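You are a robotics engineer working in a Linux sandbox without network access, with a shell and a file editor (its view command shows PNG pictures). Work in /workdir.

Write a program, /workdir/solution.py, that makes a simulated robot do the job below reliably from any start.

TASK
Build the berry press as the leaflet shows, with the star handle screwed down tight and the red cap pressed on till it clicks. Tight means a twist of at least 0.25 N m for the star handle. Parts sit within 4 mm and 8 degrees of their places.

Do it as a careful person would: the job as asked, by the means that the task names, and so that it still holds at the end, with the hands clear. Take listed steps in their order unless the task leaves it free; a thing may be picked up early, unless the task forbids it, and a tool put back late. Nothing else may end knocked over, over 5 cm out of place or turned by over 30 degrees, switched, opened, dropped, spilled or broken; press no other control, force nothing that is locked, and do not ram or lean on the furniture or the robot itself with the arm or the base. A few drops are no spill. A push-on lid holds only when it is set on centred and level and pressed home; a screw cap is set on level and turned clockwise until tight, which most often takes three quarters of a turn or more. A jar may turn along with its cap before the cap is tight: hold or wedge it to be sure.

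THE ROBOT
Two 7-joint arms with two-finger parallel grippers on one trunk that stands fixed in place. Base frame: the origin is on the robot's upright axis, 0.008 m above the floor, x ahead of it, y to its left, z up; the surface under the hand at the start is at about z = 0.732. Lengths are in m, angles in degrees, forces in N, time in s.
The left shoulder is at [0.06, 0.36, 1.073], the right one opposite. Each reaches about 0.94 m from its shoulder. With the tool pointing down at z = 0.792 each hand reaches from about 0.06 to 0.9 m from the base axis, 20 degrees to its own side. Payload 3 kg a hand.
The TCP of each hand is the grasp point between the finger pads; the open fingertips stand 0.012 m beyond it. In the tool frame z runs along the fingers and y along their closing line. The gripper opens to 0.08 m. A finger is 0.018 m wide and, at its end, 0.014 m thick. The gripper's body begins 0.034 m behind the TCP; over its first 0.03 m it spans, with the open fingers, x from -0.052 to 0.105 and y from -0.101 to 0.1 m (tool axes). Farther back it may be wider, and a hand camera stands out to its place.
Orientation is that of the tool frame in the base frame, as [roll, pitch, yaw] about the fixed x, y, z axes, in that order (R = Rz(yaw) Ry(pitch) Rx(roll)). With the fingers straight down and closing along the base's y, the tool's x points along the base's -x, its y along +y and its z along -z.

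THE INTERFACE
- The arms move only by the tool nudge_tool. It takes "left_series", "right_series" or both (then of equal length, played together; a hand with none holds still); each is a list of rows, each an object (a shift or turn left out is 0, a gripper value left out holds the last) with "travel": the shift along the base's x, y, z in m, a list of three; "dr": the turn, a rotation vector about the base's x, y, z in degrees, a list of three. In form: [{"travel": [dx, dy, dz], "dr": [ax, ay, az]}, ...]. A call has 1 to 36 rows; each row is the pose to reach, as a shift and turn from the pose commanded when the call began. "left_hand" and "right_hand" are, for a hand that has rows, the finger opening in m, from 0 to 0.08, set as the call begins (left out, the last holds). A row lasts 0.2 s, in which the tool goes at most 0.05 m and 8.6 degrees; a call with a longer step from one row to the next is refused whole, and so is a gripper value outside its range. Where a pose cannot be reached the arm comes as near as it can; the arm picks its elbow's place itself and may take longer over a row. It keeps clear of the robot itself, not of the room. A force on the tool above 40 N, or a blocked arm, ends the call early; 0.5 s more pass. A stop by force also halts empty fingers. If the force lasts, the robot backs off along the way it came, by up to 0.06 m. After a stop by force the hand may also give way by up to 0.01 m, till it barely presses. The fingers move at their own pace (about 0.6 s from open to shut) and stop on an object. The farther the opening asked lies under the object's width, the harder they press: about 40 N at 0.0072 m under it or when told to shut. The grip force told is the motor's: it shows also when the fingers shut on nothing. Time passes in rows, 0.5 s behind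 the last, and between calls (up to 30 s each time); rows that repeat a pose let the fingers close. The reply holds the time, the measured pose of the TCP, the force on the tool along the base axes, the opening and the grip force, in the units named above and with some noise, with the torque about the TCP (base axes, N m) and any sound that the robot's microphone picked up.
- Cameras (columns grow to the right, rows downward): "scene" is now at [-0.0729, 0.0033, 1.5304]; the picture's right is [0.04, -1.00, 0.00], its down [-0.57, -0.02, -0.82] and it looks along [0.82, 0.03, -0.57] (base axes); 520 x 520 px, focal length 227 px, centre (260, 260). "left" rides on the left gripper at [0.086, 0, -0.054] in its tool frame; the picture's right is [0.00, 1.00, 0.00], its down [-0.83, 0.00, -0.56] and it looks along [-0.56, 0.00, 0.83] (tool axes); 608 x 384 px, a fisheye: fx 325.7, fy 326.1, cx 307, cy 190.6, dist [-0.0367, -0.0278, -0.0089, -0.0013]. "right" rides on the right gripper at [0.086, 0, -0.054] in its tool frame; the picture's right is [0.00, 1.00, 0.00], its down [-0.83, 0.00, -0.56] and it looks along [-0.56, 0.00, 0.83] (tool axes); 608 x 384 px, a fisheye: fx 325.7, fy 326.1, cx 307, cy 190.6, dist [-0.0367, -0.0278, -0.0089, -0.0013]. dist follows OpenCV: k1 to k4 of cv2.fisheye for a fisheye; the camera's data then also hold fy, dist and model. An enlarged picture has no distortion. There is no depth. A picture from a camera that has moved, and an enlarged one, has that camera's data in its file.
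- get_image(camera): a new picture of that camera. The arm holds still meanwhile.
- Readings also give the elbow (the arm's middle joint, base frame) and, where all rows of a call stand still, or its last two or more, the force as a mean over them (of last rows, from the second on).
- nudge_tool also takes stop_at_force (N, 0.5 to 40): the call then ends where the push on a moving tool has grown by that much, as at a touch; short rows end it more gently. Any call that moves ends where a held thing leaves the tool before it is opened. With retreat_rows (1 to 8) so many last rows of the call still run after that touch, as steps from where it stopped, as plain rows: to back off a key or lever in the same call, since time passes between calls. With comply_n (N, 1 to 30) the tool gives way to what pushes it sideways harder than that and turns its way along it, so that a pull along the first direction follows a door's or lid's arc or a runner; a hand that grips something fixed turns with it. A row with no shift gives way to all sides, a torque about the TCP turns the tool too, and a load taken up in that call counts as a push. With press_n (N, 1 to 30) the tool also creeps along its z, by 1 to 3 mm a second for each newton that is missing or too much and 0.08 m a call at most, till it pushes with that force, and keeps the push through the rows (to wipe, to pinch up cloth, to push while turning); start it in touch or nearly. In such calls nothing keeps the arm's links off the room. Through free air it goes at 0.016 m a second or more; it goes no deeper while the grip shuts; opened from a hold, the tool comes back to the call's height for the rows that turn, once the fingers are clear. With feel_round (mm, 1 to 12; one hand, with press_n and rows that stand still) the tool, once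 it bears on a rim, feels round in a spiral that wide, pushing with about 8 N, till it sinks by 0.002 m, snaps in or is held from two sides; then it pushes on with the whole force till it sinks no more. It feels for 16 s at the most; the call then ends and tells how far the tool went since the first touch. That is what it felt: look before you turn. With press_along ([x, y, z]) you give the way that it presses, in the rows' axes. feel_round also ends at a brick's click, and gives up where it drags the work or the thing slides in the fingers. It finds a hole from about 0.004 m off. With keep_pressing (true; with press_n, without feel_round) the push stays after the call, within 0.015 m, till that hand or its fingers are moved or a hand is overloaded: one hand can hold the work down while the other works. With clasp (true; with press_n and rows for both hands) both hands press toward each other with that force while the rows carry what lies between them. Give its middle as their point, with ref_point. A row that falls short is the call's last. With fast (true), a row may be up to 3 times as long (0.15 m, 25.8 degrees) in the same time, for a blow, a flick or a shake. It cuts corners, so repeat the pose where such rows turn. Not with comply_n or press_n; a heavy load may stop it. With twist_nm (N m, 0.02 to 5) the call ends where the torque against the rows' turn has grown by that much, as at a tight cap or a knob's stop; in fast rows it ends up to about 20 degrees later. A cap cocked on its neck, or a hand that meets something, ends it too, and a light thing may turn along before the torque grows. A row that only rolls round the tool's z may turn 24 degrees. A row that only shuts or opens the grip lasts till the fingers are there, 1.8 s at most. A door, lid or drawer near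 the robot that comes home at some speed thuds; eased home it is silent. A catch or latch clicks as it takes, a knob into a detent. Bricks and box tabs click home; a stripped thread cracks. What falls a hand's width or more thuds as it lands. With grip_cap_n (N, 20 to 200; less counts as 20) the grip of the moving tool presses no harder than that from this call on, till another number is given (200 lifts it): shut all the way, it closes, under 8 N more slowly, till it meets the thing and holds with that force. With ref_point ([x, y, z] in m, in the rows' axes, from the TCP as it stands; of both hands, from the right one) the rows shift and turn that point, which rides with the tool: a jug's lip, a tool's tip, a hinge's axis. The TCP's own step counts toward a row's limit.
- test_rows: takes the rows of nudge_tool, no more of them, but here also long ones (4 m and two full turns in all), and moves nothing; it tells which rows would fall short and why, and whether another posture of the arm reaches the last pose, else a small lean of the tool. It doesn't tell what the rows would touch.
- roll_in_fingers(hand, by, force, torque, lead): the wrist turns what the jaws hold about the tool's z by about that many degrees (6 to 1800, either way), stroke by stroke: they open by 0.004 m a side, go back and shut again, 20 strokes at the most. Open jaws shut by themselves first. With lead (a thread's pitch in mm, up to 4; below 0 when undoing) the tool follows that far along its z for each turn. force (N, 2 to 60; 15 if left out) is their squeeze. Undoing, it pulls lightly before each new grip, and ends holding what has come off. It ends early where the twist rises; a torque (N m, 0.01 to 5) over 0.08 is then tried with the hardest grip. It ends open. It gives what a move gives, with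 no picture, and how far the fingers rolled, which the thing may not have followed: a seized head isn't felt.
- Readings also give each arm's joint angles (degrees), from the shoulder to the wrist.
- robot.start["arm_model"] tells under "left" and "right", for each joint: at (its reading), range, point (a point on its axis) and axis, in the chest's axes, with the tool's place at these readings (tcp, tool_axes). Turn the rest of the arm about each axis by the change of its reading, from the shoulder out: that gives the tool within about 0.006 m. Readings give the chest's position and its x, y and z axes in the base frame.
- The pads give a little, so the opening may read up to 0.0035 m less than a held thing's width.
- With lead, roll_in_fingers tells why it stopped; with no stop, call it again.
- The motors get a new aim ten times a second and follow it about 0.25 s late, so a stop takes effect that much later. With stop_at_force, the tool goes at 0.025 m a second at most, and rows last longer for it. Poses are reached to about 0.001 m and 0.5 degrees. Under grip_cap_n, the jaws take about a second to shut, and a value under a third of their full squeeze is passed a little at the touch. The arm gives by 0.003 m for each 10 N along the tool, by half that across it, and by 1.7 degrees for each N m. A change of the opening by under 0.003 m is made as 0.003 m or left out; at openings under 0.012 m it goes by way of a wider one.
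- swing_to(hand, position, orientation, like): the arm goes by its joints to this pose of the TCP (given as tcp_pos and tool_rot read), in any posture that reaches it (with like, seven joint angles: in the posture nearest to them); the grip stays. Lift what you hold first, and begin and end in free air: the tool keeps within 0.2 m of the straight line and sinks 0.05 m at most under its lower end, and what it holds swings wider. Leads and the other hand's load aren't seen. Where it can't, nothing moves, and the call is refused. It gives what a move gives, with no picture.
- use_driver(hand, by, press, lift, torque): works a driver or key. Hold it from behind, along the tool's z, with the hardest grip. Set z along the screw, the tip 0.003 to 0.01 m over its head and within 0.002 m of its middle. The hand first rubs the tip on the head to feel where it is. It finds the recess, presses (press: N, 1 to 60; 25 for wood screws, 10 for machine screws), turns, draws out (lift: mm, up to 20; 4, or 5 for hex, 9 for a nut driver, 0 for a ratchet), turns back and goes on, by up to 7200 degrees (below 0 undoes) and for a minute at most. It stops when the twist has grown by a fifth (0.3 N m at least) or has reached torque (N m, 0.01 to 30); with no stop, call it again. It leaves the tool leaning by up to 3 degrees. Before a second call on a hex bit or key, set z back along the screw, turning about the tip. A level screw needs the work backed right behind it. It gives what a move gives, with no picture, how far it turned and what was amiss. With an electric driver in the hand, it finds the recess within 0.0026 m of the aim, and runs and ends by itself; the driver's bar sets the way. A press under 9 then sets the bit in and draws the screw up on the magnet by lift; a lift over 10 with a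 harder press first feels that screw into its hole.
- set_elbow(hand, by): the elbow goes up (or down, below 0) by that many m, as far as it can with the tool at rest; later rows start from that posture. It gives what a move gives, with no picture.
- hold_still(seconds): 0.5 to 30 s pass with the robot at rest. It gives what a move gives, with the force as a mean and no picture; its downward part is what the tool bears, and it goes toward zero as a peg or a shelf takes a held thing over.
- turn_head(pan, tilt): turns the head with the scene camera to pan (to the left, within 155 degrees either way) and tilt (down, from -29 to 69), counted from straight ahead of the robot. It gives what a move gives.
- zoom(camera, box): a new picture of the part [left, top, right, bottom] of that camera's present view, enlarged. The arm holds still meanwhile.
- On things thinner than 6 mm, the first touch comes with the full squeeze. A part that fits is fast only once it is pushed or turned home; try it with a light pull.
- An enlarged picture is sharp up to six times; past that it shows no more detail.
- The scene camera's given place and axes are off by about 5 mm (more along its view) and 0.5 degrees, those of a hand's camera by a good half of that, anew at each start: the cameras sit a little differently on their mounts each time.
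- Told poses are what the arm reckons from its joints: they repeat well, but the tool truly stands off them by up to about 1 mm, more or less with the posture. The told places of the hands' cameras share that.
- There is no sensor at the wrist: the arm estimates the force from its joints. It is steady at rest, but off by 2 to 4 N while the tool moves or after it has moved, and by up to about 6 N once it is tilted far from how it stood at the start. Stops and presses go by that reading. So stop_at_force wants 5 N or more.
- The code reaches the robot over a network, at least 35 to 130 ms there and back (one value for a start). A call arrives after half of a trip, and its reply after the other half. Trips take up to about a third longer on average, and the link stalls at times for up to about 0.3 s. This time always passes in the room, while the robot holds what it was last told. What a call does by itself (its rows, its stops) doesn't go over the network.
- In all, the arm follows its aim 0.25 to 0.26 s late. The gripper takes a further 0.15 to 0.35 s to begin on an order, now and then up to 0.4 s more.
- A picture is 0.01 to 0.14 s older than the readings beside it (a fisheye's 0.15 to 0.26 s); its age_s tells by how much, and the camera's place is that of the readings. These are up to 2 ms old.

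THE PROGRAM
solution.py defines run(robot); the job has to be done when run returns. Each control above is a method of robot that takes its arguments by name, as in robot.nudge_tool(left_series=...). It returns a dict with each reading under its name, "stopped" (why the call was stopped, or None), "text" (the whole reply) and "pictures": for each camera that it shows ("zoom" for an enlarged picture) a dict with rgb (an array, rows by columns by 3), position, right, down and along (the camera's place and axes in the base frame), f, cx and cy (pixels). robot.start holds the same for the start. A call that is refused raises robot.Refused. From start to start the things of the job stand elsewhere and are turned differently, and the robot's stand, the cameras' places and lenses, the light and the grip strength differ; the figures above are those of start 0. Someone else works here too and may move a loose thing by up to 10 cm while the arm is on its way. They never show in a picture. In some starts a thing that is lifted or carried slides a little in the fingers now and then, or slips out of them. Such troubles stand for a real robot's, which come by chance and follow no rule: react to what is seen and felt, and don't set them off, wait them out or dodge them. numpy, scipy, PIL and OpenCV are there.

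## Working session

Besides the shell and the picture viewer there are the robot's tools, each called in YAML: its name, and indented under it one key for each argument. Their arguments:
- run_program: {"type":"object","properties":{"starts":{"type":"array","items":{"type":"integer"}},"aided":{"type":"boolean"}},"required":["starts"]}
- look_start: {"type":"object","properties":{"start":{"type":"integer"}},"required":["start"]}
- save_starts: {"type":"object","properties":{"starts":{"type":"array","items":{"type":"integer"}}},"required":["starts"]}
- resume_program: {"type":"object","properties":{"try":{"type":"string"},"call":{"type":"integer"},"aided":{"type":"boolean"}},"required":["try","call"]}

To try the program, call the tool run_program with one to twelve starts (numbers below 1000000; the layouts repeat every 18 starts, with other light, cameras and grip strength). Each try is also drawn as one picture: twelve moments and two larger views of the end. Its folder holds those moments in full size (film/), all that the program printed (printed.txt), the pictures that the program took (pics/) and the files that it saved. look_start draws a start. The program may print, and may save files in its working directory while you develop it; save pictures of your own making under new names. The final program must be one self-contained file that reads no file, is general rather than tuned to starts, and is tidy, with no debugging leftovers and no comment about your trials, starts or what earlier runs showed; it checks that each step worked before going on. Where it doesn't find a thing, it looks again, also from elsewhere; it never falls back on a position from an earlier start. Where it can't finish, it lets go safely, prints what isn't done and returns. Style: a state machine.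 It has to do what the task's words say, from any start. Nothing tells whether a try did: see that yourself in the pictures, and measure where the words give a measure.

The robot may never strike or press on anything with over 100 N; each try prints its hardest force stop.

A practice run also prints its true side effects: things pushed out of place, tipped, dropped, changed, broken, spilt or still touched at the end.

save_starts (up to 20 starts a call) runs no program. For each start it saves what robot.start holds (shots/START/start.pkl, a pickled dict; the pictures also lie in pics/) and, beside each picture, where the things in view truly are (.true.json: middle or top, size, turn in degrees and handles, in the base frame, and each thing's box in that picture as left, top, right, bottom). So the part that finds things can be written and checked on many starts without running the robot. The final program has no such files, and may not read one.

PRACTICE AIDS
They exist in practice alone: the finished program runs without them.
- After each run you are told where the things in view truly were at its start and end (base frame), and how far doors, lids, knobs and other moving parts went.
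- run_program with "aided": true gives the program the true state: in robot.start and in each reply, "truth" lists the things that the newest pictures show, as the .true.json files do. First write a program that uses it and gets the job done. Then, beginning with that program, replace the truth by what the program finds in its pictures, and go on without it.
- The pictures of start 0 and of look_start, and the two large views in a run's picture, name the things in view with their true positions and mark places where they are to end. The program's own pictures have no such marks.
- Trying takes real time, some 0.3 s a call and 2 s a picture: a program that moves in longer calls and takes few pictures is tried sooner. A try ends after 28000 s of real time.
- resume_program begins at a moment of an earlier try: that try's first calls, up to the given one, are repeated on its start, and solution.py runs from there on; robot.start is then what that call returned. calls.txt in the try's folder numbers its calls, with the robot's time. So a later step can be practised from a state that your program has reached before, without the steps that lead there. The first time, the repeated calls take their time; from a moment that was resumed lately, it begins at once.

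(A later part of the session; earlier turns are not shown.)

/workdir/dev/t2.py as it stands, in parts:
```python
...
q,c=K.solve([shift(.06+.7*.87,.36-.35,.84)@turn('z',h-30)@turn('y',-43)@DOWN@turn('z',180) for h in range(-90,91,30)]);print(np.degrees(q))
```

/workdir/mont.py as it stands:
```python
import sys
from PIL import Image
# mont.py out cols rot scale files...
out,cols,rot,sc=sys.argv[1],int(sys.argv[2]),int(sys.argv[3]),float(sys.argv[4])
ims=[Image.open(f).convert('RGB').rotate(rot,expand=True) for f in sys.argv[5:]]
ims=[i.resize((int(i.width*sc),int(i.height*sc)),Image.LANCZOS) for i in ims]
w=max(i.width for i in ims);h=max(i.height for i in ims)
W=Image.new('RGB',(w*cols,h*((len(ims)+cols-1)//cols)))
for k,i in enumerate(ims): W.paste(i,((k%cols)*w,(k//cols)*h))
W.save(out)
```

View /workdir/start0/pics/000_scene.png

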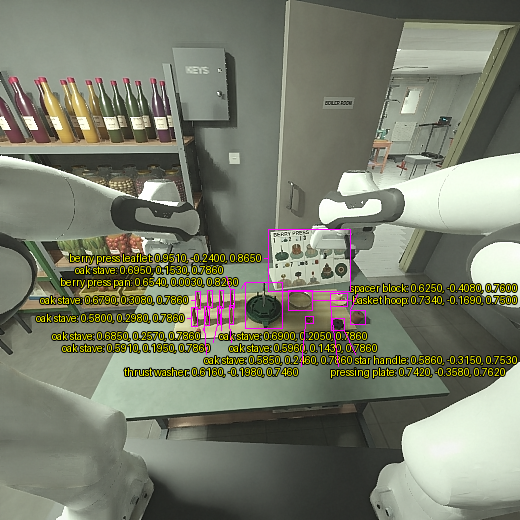

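View /workdir/runs/011_start3/film.png

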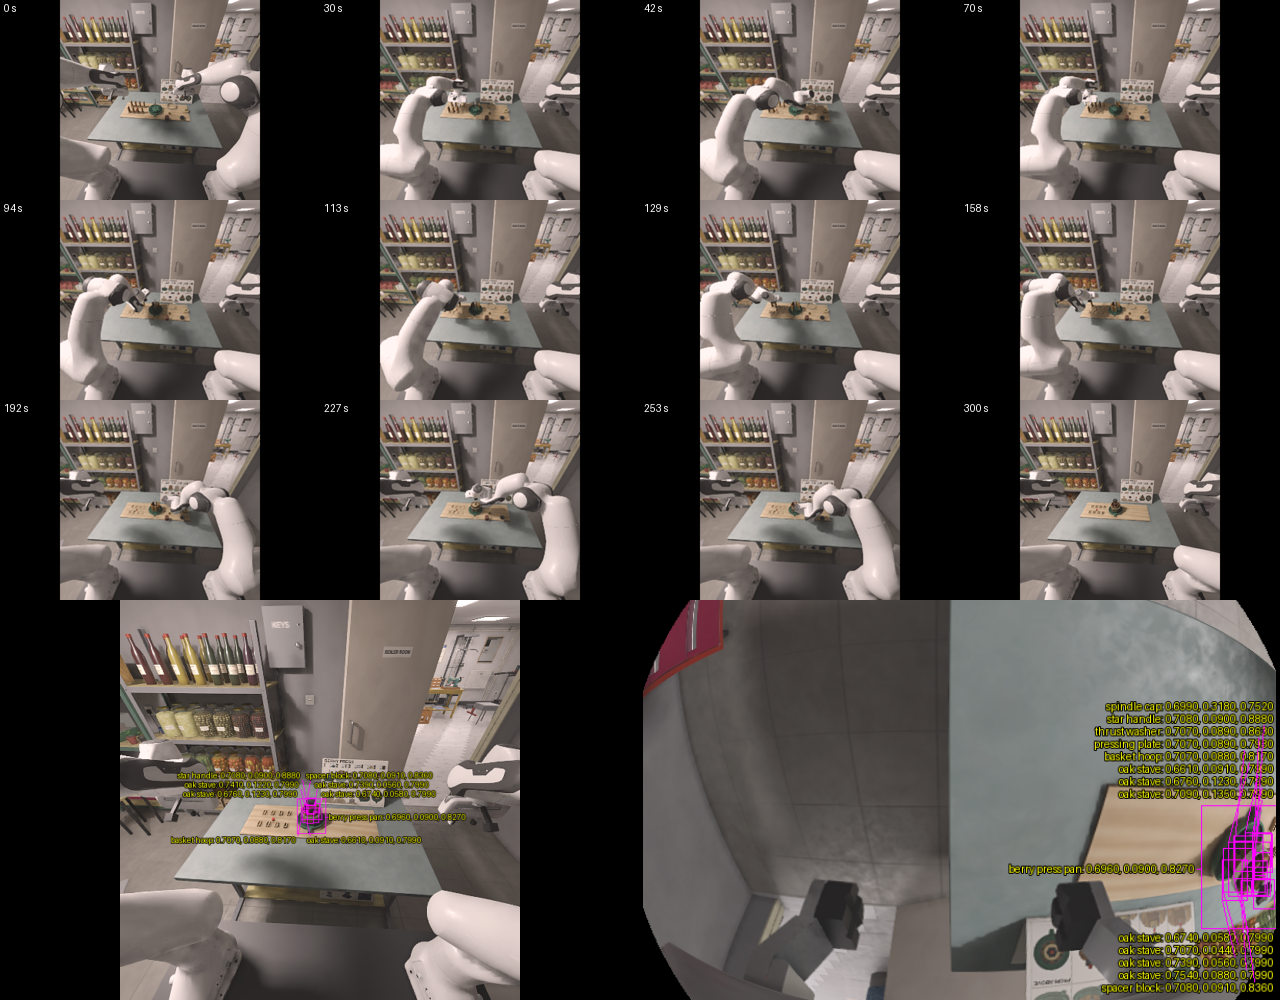

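```bash
cd /workdir && ls runs/*/pics | head -150; ls shots/0 shots/0/pics; cat shots/0/pics/000_scene.true.json | head -c 3000; cat shots/0/pics/000_scene.json; cat shots/0/pics/000_left.json
```

```text
runs/002_start0/pics:
000_left.json
000_left.png
000_right.json
000_right.png
000_scene.json
000_scene.png
002_zoom.json
002_zoom.png
003_zoom.json
003_zoom.png
006_right.json
006_right.png
007_zoom.json
007_zoom.png
008_zoom.json
008_zoom.png
009_zoom.json
009_zoom.png
010_zoom.json
010_zoom.png
011_zoom.json
011_zoom.png
012_zoom.json
012_zoom.png
014_right.json
014_right.png
015_zoom.json
015_zoom.png
018_right.json
018_right.png
020_left.json
020_left.png
021_zoom.json
021_zoom.png

runs/003_start0/pics:
000_left.json
000_left.png
000_right.json
000_right.png
000_scene.json
000_scene.png
004_zoom.json
004_zoom.png
005_zoom.json
005_zoom.png
007_zoom.json
007_zoom.png
008_left.json
008_left.png
012_zoom.json
012_zoom.png
013_zoom.json
013_zoom.png
016_zoom.json
016_zoom.png
017_left.json
017_left.png
023_zoom.json
023_zoom.png
024_zoom.json
024_zoom.png
025_zoom.json
025_zoom.png
030_zoom.json
030_zoom.png
031_zoom.json
031_zoom.png
036_left.json
036_left.png
040_left.json
040_left.png
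042_zoom.json
042_zoom.png
045_zoom.json
045_zoom.png

runs/005_start0/pics:
000_left.json
000_left.png
000_right.json
000_right.png
000_scene.json
000_scene.png
003_zoom.json
003_zoom.png
006_zoom.json
006_zoom.png
008_zoom.json
008_zoom.png
011_zoom.json
011_zoom.png
015_zoom.json
015_zoom.png
017_zoom.json
017_zoom.png
019_zoom.json
019_zoom.png
022_zoom.json
022_zoom.png
024_zoom.json
024_zoom.png
026_zoom.json
026_zoom.png
029_zoom.json
029_zoom.png
031_zoom.json
031_zoom.png
033_zoom.json
033_zoom.png
036_zoom.json
036_zoom.png
055_zoom.json
055_zoom.png

runs/008_start0/pics:
000_left.json
000_left.png
000_right.json
000_right.png
000_scene.json
000_scene.png
006_zoom.json
006_zoom.png
009_zoom.json
009_zoom.png
011_zoom.json
011_zoom.png
014_zoom.json
014_zoom.png
016_zoom.json
016_zoom.png
020_zoom.json
020_zoom.png
022_zoom.json
022_zoom.png
025_zoom.json
025_zoom.png
027_zoom.json
027_zoom.png
030_zoom.json
030_zoom.png
032_zoom.json
032_zoom.png
035_zoom.json
035_zoom.png
037_zoom.json
037_zoom.png
040_zoom.json
shots/0:
pics
start.pkl

shots/0/pics:
000_left.json
000_left.png
000_left.true.json
000_right.json
000_right.png
000_right.true.json
000_scene.json
000_scene.png
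000_scene.true.json
{"time_s": 0.0, "things": [{"name": "berry press pan", "centre": [0.654, 0.003, 0.826], "size": [0.168, 0.192, 0.17], "yaw": -84.0, "tilt": 0, "foot_top_z": [0.741, 0.911], "box": [245, 282, 282, 328]}, {"name": "oak stave", "centre": [0.695, 0.153, 0.786], "size": [0.009, 0.029, 0.09], "yaw": -84.0, "tilt": 0, "foot_top_z": [0.741, 0.831], "box": [230, 289, 234, 307]}, {"name": "oak stave", "centre": [0.69, 0.205, 0.786], "size": [0.009, 0.029, 0.09], "yaw": -84.0, "tilt": 0, "foot_top_z": [0.741, 0.831], "box": [219, 290, 223, 308]}, {"name": "oak stave", "centre": [0.685, 0.257, 0.786], "size": [0.009, 0.029, 0.09], "yaw": -84.0, "tilt": 0, "foot_top_z": [0.741, 0.831], "box": [207, 290, 212, 307]}, {"name": "oak stave", "centre": [0.679, 0.308, 0.786], "size": [0.009, 0.029, 0.09], "yaw": -84.0, "tilt": 0, "foot_top_z": [0.741, 0.831], "box": [195, 291, 200, 309]}, {"name": "oak stave", "centre": [0.596, 0.143, 0.786], "size": [0.009, 0.029, 0.09], "yaw": -84.0, "tilt": 0, "foot_top_z": [0.741, 0.831], "box": [229, 305, 233, 324]}, {"name": "oak stave", "centre": [0.591, 0.195, 0.786], "size": [0.009, 0.029, 0.09], "yaw": -84.0, "tilt": 0, "foot_top_z": [0.741, 0.831], "box": [217, 306, 221, 324]}, {"name": "oak stave", "centre": [0.585, 0.246, 0.786], "size": [0.009, 0.029, 0.09], "yaw": -84.0, "tilt": 0, "foot_top_z": [0.741, 0.831], "box": [204, 306, 209, 325]}, {"name": "oak stave", "centre": [0.58, 0.298, 0.786], "size": [0.009, 0.029, 0.09], "yaw": -84.0, "tilt": 0, "foot_top_z": [0.741, 0.831], "box": [191, 307, 197, 326]}, {"name": "basket hoop", "centre": [0.734, -0.169, 0.75], "size": [0.116, 0.116, 0.018], "yaw": -84.0, "tilt": 0, "foot_top_z": [0.741, 0.759], "box": [288, 290, 312, 310]}, {"name": "pressing plate", "centre": [0.742, -0.358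, 0.762], "size": [0.078, 0.078, 0.042], "yaw": -84.0, "tilt": 0, "foot_top_z": [0.741, 0.783], "box": [330, 293, 347, 306]}, {"name": "spacer block", "centre": [0.625, -0.408, 0.76], "size": [0.046, 0.046, 0.044], "yaw": 82.0, "tilt": 16, "foot_top_z": [0.731, 0.788], "box": [350, 310, 365, 324]}, {"name": "thrust washer", "centre": [0.616, -0.198, 0.746], "size": [0.03, 0.03, 0.01], "yaw": 47.0, "tilt": 0, "foot_top_z": [0.741, 0.751], "box": [305, 316, 313, 323]}, {"name": "star handle", "centre": [0.586, -0.315, 0.753], "size": [0.054, 0.049, 0.024], "yaw": 3.0, "tilt": 0, "foot_top_z": [0.741, 0.765], "box": [331, 318, 344, 330]}, {"name": "spindle cap", "centre": [0.532, 0.273, 0.751], "size": [0.018, 0.018, 0.02], "yaw": -131.0, "tilt": 0, "foot_top_z": [0.741, 0.761]}, {"name": "berry press leaflet", "centre": [0.951, -0.24, 0.865], "size": [0.42, 0.193, 0.265], "yaw": -78.0, "tilt": 0, "foot_top_z": [0.732, 0.998], "box": [268, 229, 350, 291]}]}{"position": [-0.0729, 0.0033, 1.5304], "right": [0.0365, -0.9993, 0.0], "down": [-0.5676, -0.0207, -0.823], "along": [0.8225, 0.0301, -0.568], "f": 227.3, "cx": 260.0, "cy": 260.0, "age_s": 0.116}{"position": [0.4654, 0.2927, 1.1318], "right": [-0.0005, 1.0, -0.0002], "down": [0.8275, 0.0006, 0.5615], "along": [0.5615, 0.0002, -0.8275], "f": 325.7, "cx": 307.0, "cy": 190.6, "fy": 326.1, "dist": [-0.0367, -0.0278, -0.0089, -0.0013], "model": "fisheye", "age_s": 0.167}
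```

```bash
cd /workdir && python mont.py a.png 4 180 0.62 runs/008_start0/pics/0{06,09,14,20,25,30,35,40}_zoom.png && ls runs/011_start3/pics/*.png runs/012_start3/pics/*.png | xargs -n1 basename | tr '\n' ' '; python mont.py b.png 3 180 0.8 runs/011_start3/pics/1*_right.png runs/012_start3/pics/1*_left.png
```

```text
000_left.png 000_right.png 000_scene.png 015_zoom.png 053_zoom.png 109_zoom.png 121_zoom.png 122_right.png 125_zoom.png 128_zoom.png 137_zoom.png 138_right.png 140_zoom.png 141_right.png 145_zoom.png 154_zoom.png 155_right.png 157_zoom.png 158_right.png 161_zoom.png 170_zoom.png 171_right.png 173_zoom.png 174_right.png 178_zoom.png 187_zoom.png 188_right.png 190_zoom.png 191_right.png 194_zoom.png 198_zoom.png 206_zoom.png 209_zoom.png 212_zoom.png 214_zoom.png 225_zoom.png 226_left.png 237_zoom.png 238_left.png 241_zoom.png 242_left.png Traceback (most recent call last):
  File "/workdir/mont.py", line 5, in <module>
    ims=[Image.open(f).convert('RGB').rotate(rot,expand=True) for f in sys.argv[5:]]
         ~~~~~~~~~~^^^
    fp = builtins.open(filename, "rb")
FileNotFoundError: [Errno 2] No such file or directory: 'runs/012_start3/pics/1*_left.png'
```

View /workdir/a.png

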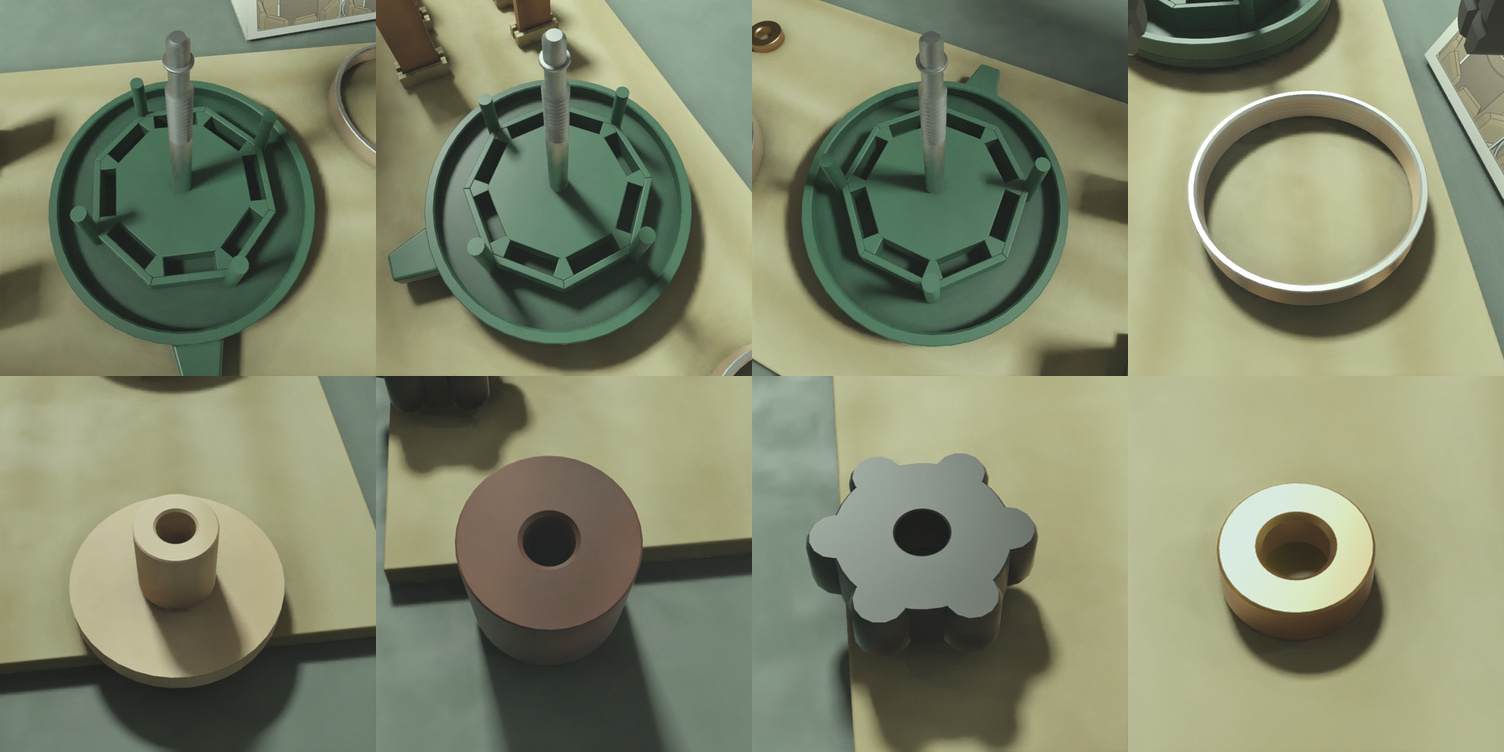

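View /workdir/b.png

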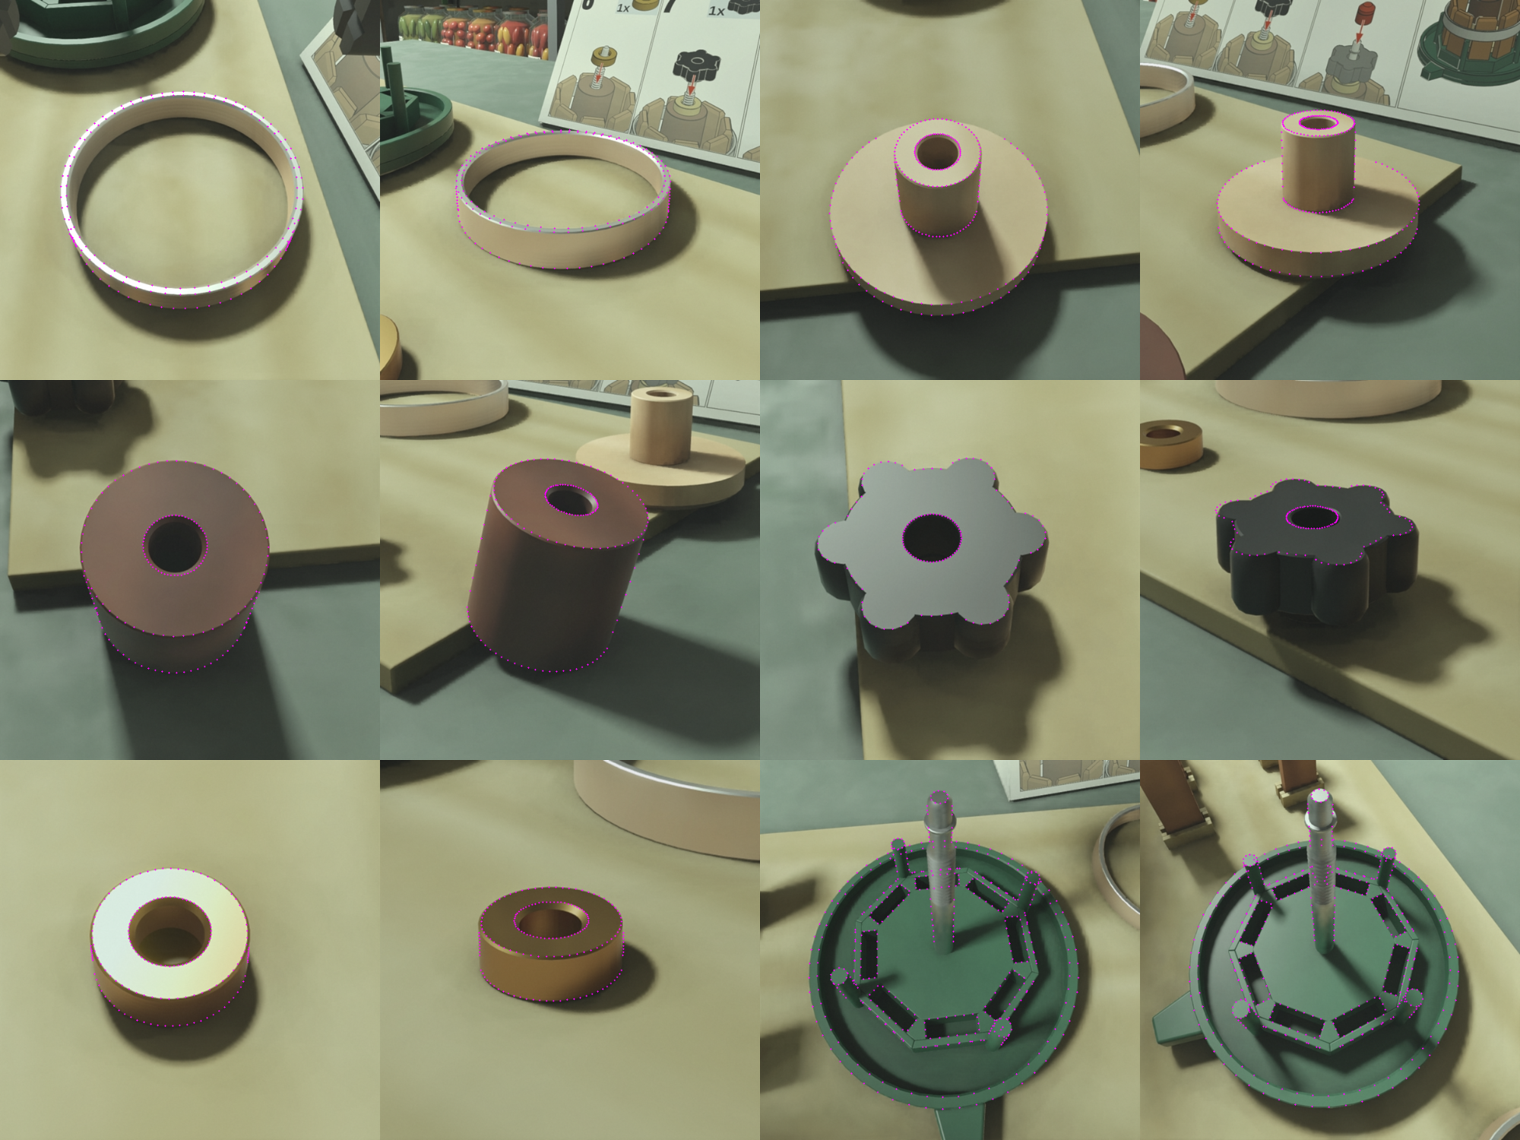

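```bash
cd /workdir && python mont.py b.png 3 180 0.85 runs/011_start3/pics/1*_right.png runs/012_start3/pics/2*_left.png; python mont.py a.png 4 0 0.7 runs/002_start0/pics/00[23]_zoom.png runs/011_start3/pics/{109,128,145,194}_zoom.png runs/012_start3/pics/241_zoom.png runs/003_start0/pics/007_zoom.png
```

```text
(no output)
```

View /workdir/b.png

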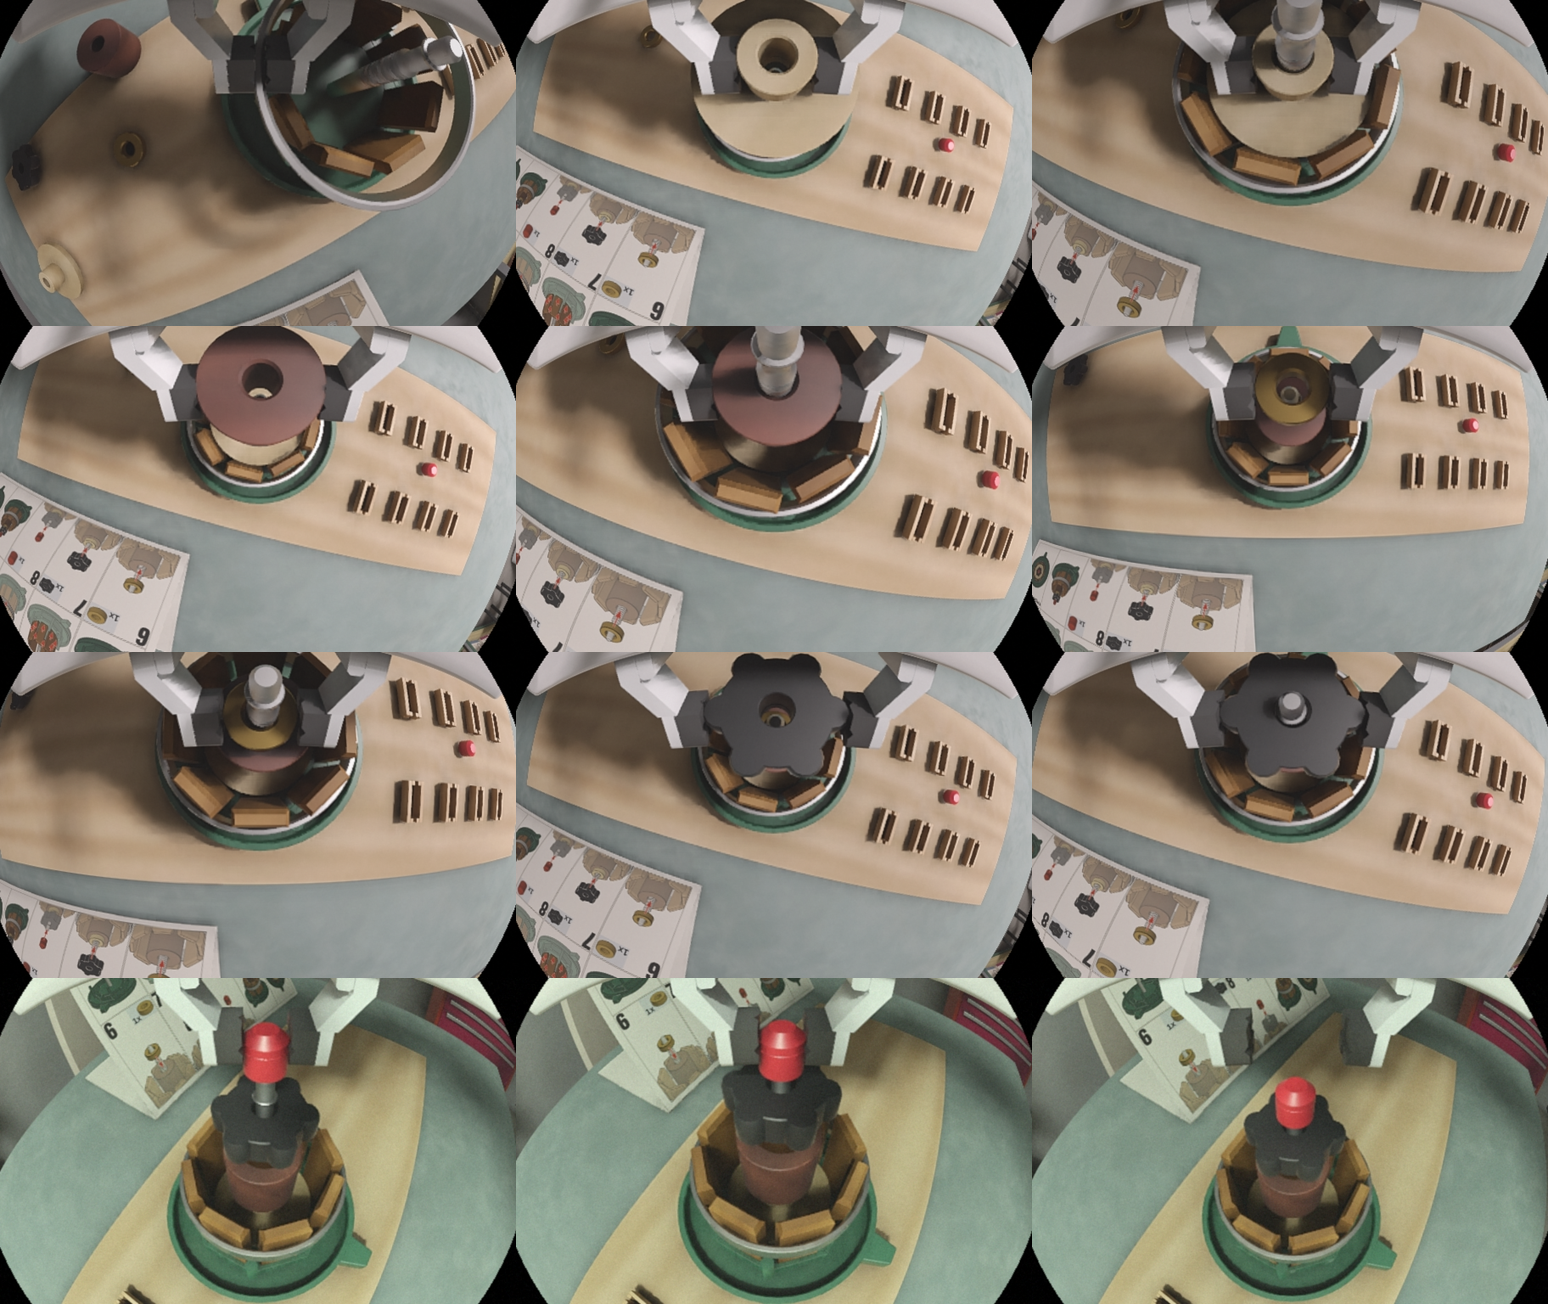

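View /workdir/a.png

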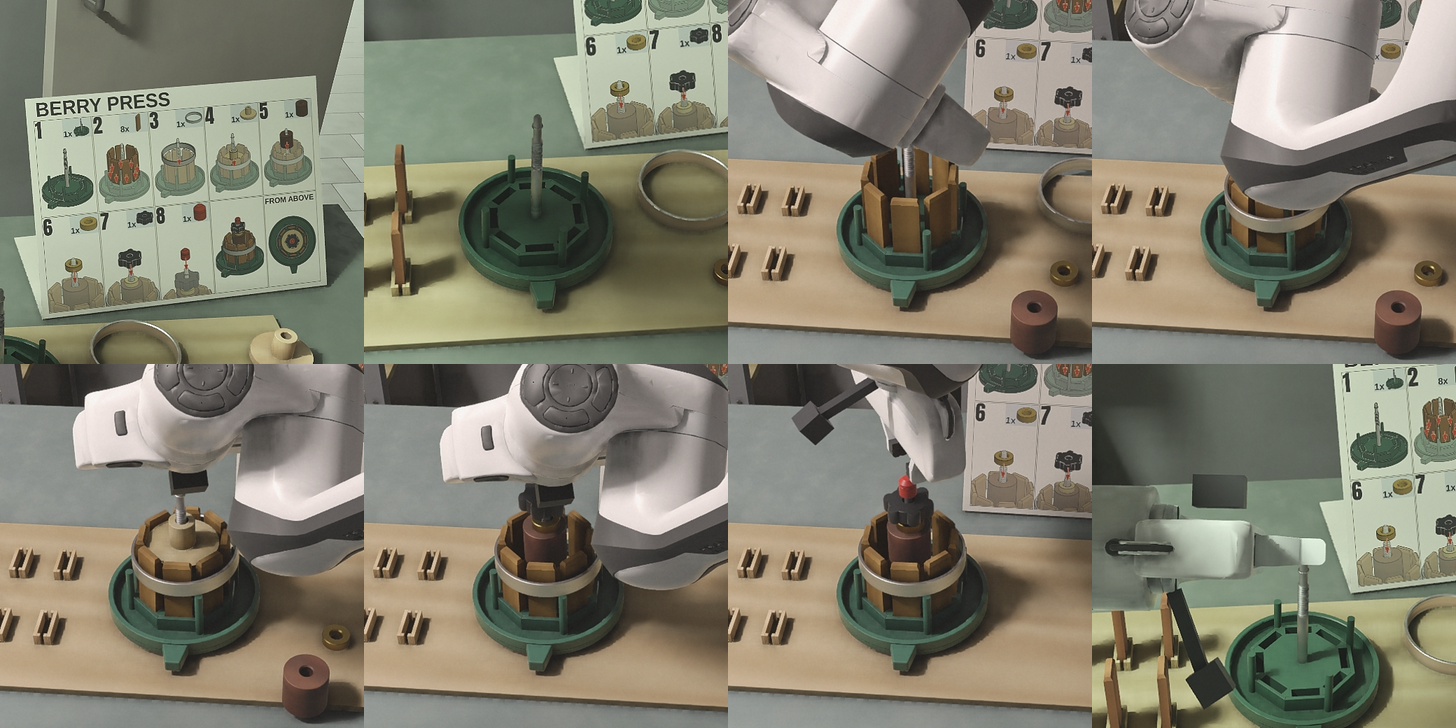

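```bash
cd /workdir && ls runs/008_start0/pics/*.png | xargs -n1 basename | tr '\n' ' '; python mont.py a.png 3 180 0.8 $(ls runs/008_start0/pics/*_zoom.png | tail -6)
```

```text
000_left.png 000_right.png 000_scene.png 006_zoom.png 009_zoom.png 011_zoom.png 014_zoom.png 016_zoom.png 020_zoom.png 022_zoom.png 025_zoom.png 027_zoom.png 030_zoom.png 032_zoom.png 035_zoom.png 037_zoom.png 040_zoom.png 042_zoom.png 077_zoom.png 
```

View /workdir/a.png

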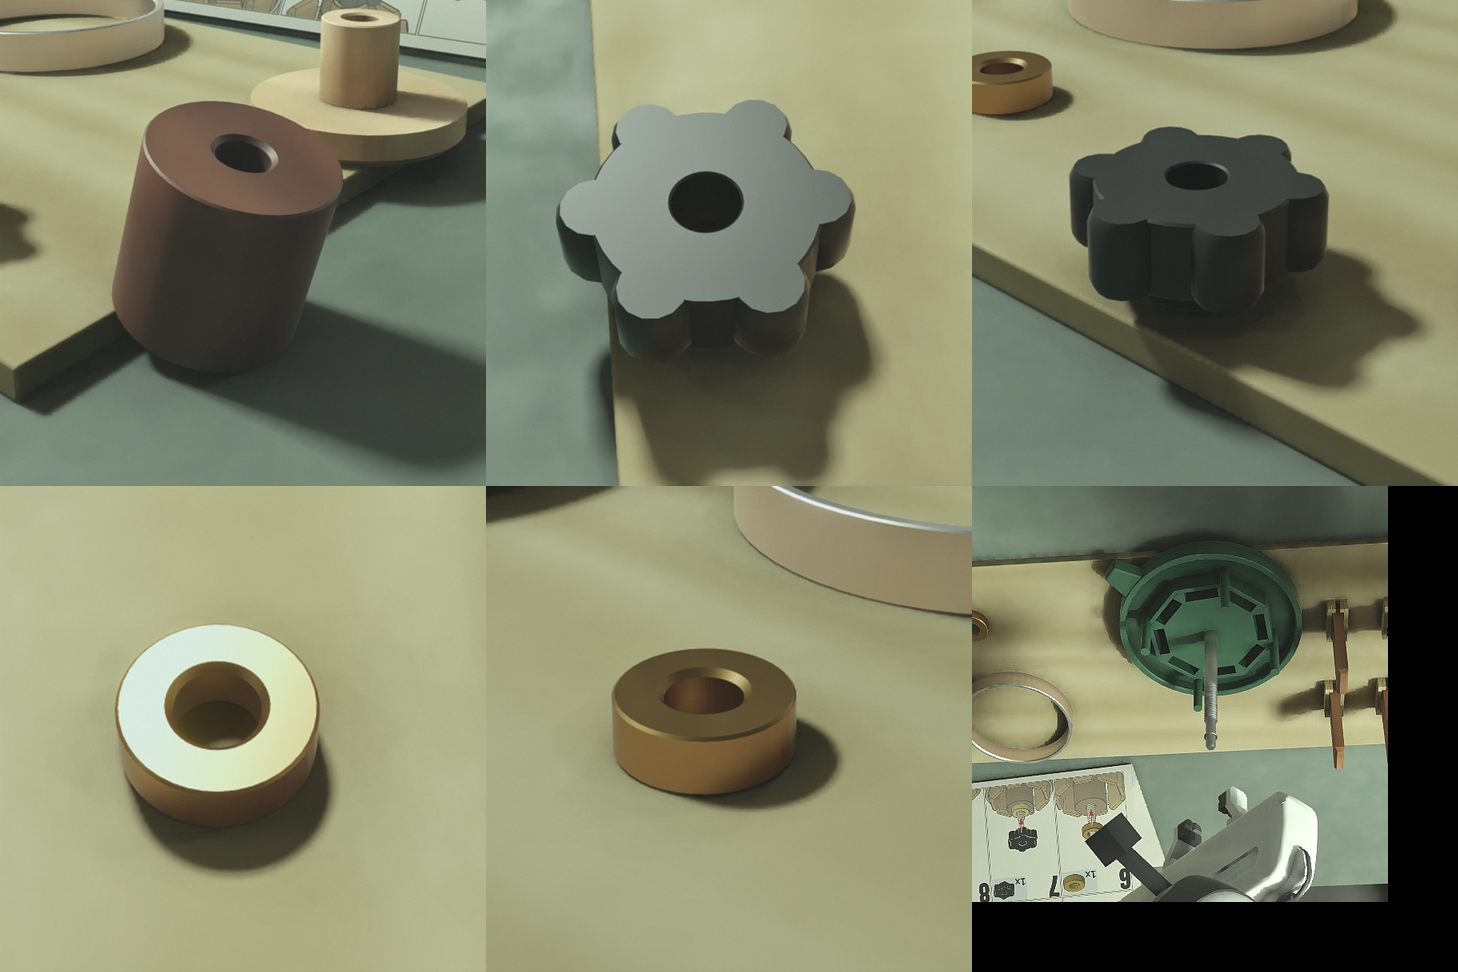

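```bash
cd /workdir && python - <<'E'
import re
t=open('runs/011_start3/printed.txt').read().split('\n')
for i,l in enumerate(t):
    if l.startswith('test'):
        n=t[i+1]; q=re.findall(r'q (\[[^\]]*\])',n)
        print(l[:110],'|',q[-1] if q else '',n[n.find('@err'):][:40])
E
```

```text
test [0.35961892] [-21. -27.  -0. 149.   0.  58. -21.] 12 every row is in reach | [-7, -28, -14, 149, -8, 58, -15] @err [ 0.4  0.3 -0.1] 0.0
test [0.62083343] [ 10.  55.   0.  63.   5. 105.   7.] 9 every row is in reach | [6, 57, 6, 62, 2, 104, 9] @err [-0.1 -0.1  0.3] 0.2
test [0.3162191] [  32.   22.   -8.  109.  -56.   16. -106.] 34 every row is in reach | [18, 39, 6, 101, -93, 17, -73] @err [ 0.2  0.  -0.5] 0.6
test [0.52666999] [  6.  53.   0.  65.   3. 104.   4.] 28 every row is in reach | [4, 55, 3, 65, 1, 103, 5] @err [ 0.3  0.9 -1.1] 0.4
test [0.28076158] [ 34.  34.  -2.  85. -49.  59. -79.] 27 every row is in reach | [23, 48, 11, 84, -66, 56, -64] @err [-0.3 -0.3  0.1] 0.2
test [0.48663051] [  2.  53.  -0.  66.  -0. 104.  -0.] 20 every row is in reach | [0, 54, 4, 67, -3, 102, 1] @err [ 0.6 -0.3 -0.1] 0.1
test [0.40427089] [11. 35.  2. 82. 48. 62. 78.] 21 every row is in reach | [9, 48, 7, 83, 50, 51, 68] @err [-0.1  0.2  0.2] 0.3
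test [0.51831183] [ -2.  53.  -0.  65.  -3. 104.  -4.] 14 every row is in reach | [-2, 55, 1, 65, -4, 103, -3] @err [-0.6  0.2 -0.5] 0.4
test [0.87896134] [ 19.  23.   1. 107.  60.  21. 101.] 27 every row is in reach | [9, 40, 14, 101, 79, 11, 75] @err [ 0.  -0.3 -0.7] 0.4
test [1.09863005] [  23.   39.  -10.  115.   17.  -16. -182.] 43 every row is in reach | [35, 46, -35, 110, -44, -19, -115] @err [ 0.2 -0.2 -0.3] 0.2
test [0.40847214] [  33.   18.  -19.  117.  -52.    6. -114.] 12 every row is in reach | [60, 53, -56, 108, -68, -22, -74] @err [ 0.5  0.3 -0.4] 0.4
test [1.16883156] [  12.   38.   -4.  117.    9.  -17. -182.] 7 every row is in reach | [35, 50, -44, 106, -58, -26, -100] @err [ 0.4  0.  -1.1] 0.2
test [0.22212317] [ 32.  19.  -4. 108. -54.  52. -74.] 15 every row is in reach | [23, 34, 5, 107, -69, 46, -57] @err [-0.6  0.7 -0.6] 0.3
test [1.14255717] [   2.   37.    0.  118.   -0.  -18. -180.] 9 every row is in reach | [-12, 42, 8, 95, -128, -1, -61] @err [-1.1 -0.1 -0.3] 0.5
test [0.28102059] [ 13.  20.   3. 107.  52.  55.  72.] 46 every row is in reach | [-12, 39, 33, 108, 41, 35, 68] @err [-0.4  0.2  0. ] 0.4
test [1.03827375] [  -8.   38.    3.  117.  -14.  -17. -174.] 39 every row is in reach | [8, 44, -23, 108, -54, -23, -125] @err [-0.4 -0.1 -0.8] 0.2
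test [1.01629908] [ 28.  17.   1. 116.  65.  13. 102.] 50 every row is in reach | [5, 39, 29, 105, 97, -1, 57] @err [-0.7 -0.4  0. ] 0.3
test [0.35968703] [-21. -27.  -0. 149.  -0.  58. -21.] 21 every row is in reach | [-6, -28, -14, 149, -8, 58, -15] @err [ 0.6  0.7 -1.5] 0.1
test [0.2674541] [ 28.  33.  -5.  98. -55.  47. -73.] 23 every row is in reach | [22, 49, 1, 92, -68, 44, -59] @err [-0.5  0.7 -1.1] 0.0
test [0.2739862] [ 43.  35.  -3.  90. -51.  53. -77.] 14 every row is in reach | [34, 44, 8, 88, -64, 52, -66] @err [-0.6 -0.1 -1.1] 0.4
test [0.30425377] [ 30.  22. -19. 114. -58.  35. -75.] 13 every row is in reach | [16, 38, -4, 108, -77, 34, -55] @err [-0.3 -0.8 -0.6] 0.3
test [0.31002057] [  41.   37.   -9.   93.  -45.   14. -117.] 15 every row is in reach | [23, 40, 12, 90, -68, 21, -104] @err [-0.2 -0.4  0. ] 0.5
test [0.21875419] [ 46.  18.  -5. 115. -52.  57. -60.] 13 every row is in reach | [35, 35, 6, 112, -66, 52, -44] @err [-0.9  0.1 -1. ] 0.2
test [0.31002057] [  41.   37.   -9.   93.  -45.   14. -117.] 14 every row is in reach | [24, 39, 12, 90, -68, 21, -104] @err [-0.4 -0.2  0. ] 0.2
test [0.22573423] [ 37.  25.  -4. 106. -53.  54. -67.] 14 every row is in reach | [31, 43, 2, 101, -66, 48, -51] @err [-1.   0.  -0.7] 0.3
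test [0.31747174] [ 41.  37.  -6.  89. -52.  29. -99.] 12 every row is in reach | [29, 42, 9, 87, -67, 32, -91] @err [-0.5 -0.8 -0.6] 0.4
test [0.12595615] [ 9. 32.  0. 88. 16. 99. 21.] 33 every row is in reach | [5, 47, 6, 89, 13, 84, 19] @err [-0.5  0.3 -0.3] 0.4
test [0.31002057] [  41.   37.   -9.   93.  -45.   14. -117.] 36 every row is in reach | [29, 40, 5, 90, -66, 17, -103] @err [-0.  -0.1 -0.7] 0.3
test [0.35961892] [-21. -27.  -0. 149.   0.  58. -21.] 28 every row is in reach | [-23, -27, 1, 149, 1, 58, -21] @err [ 0.8 -0.7 -1.4] 0.5
```

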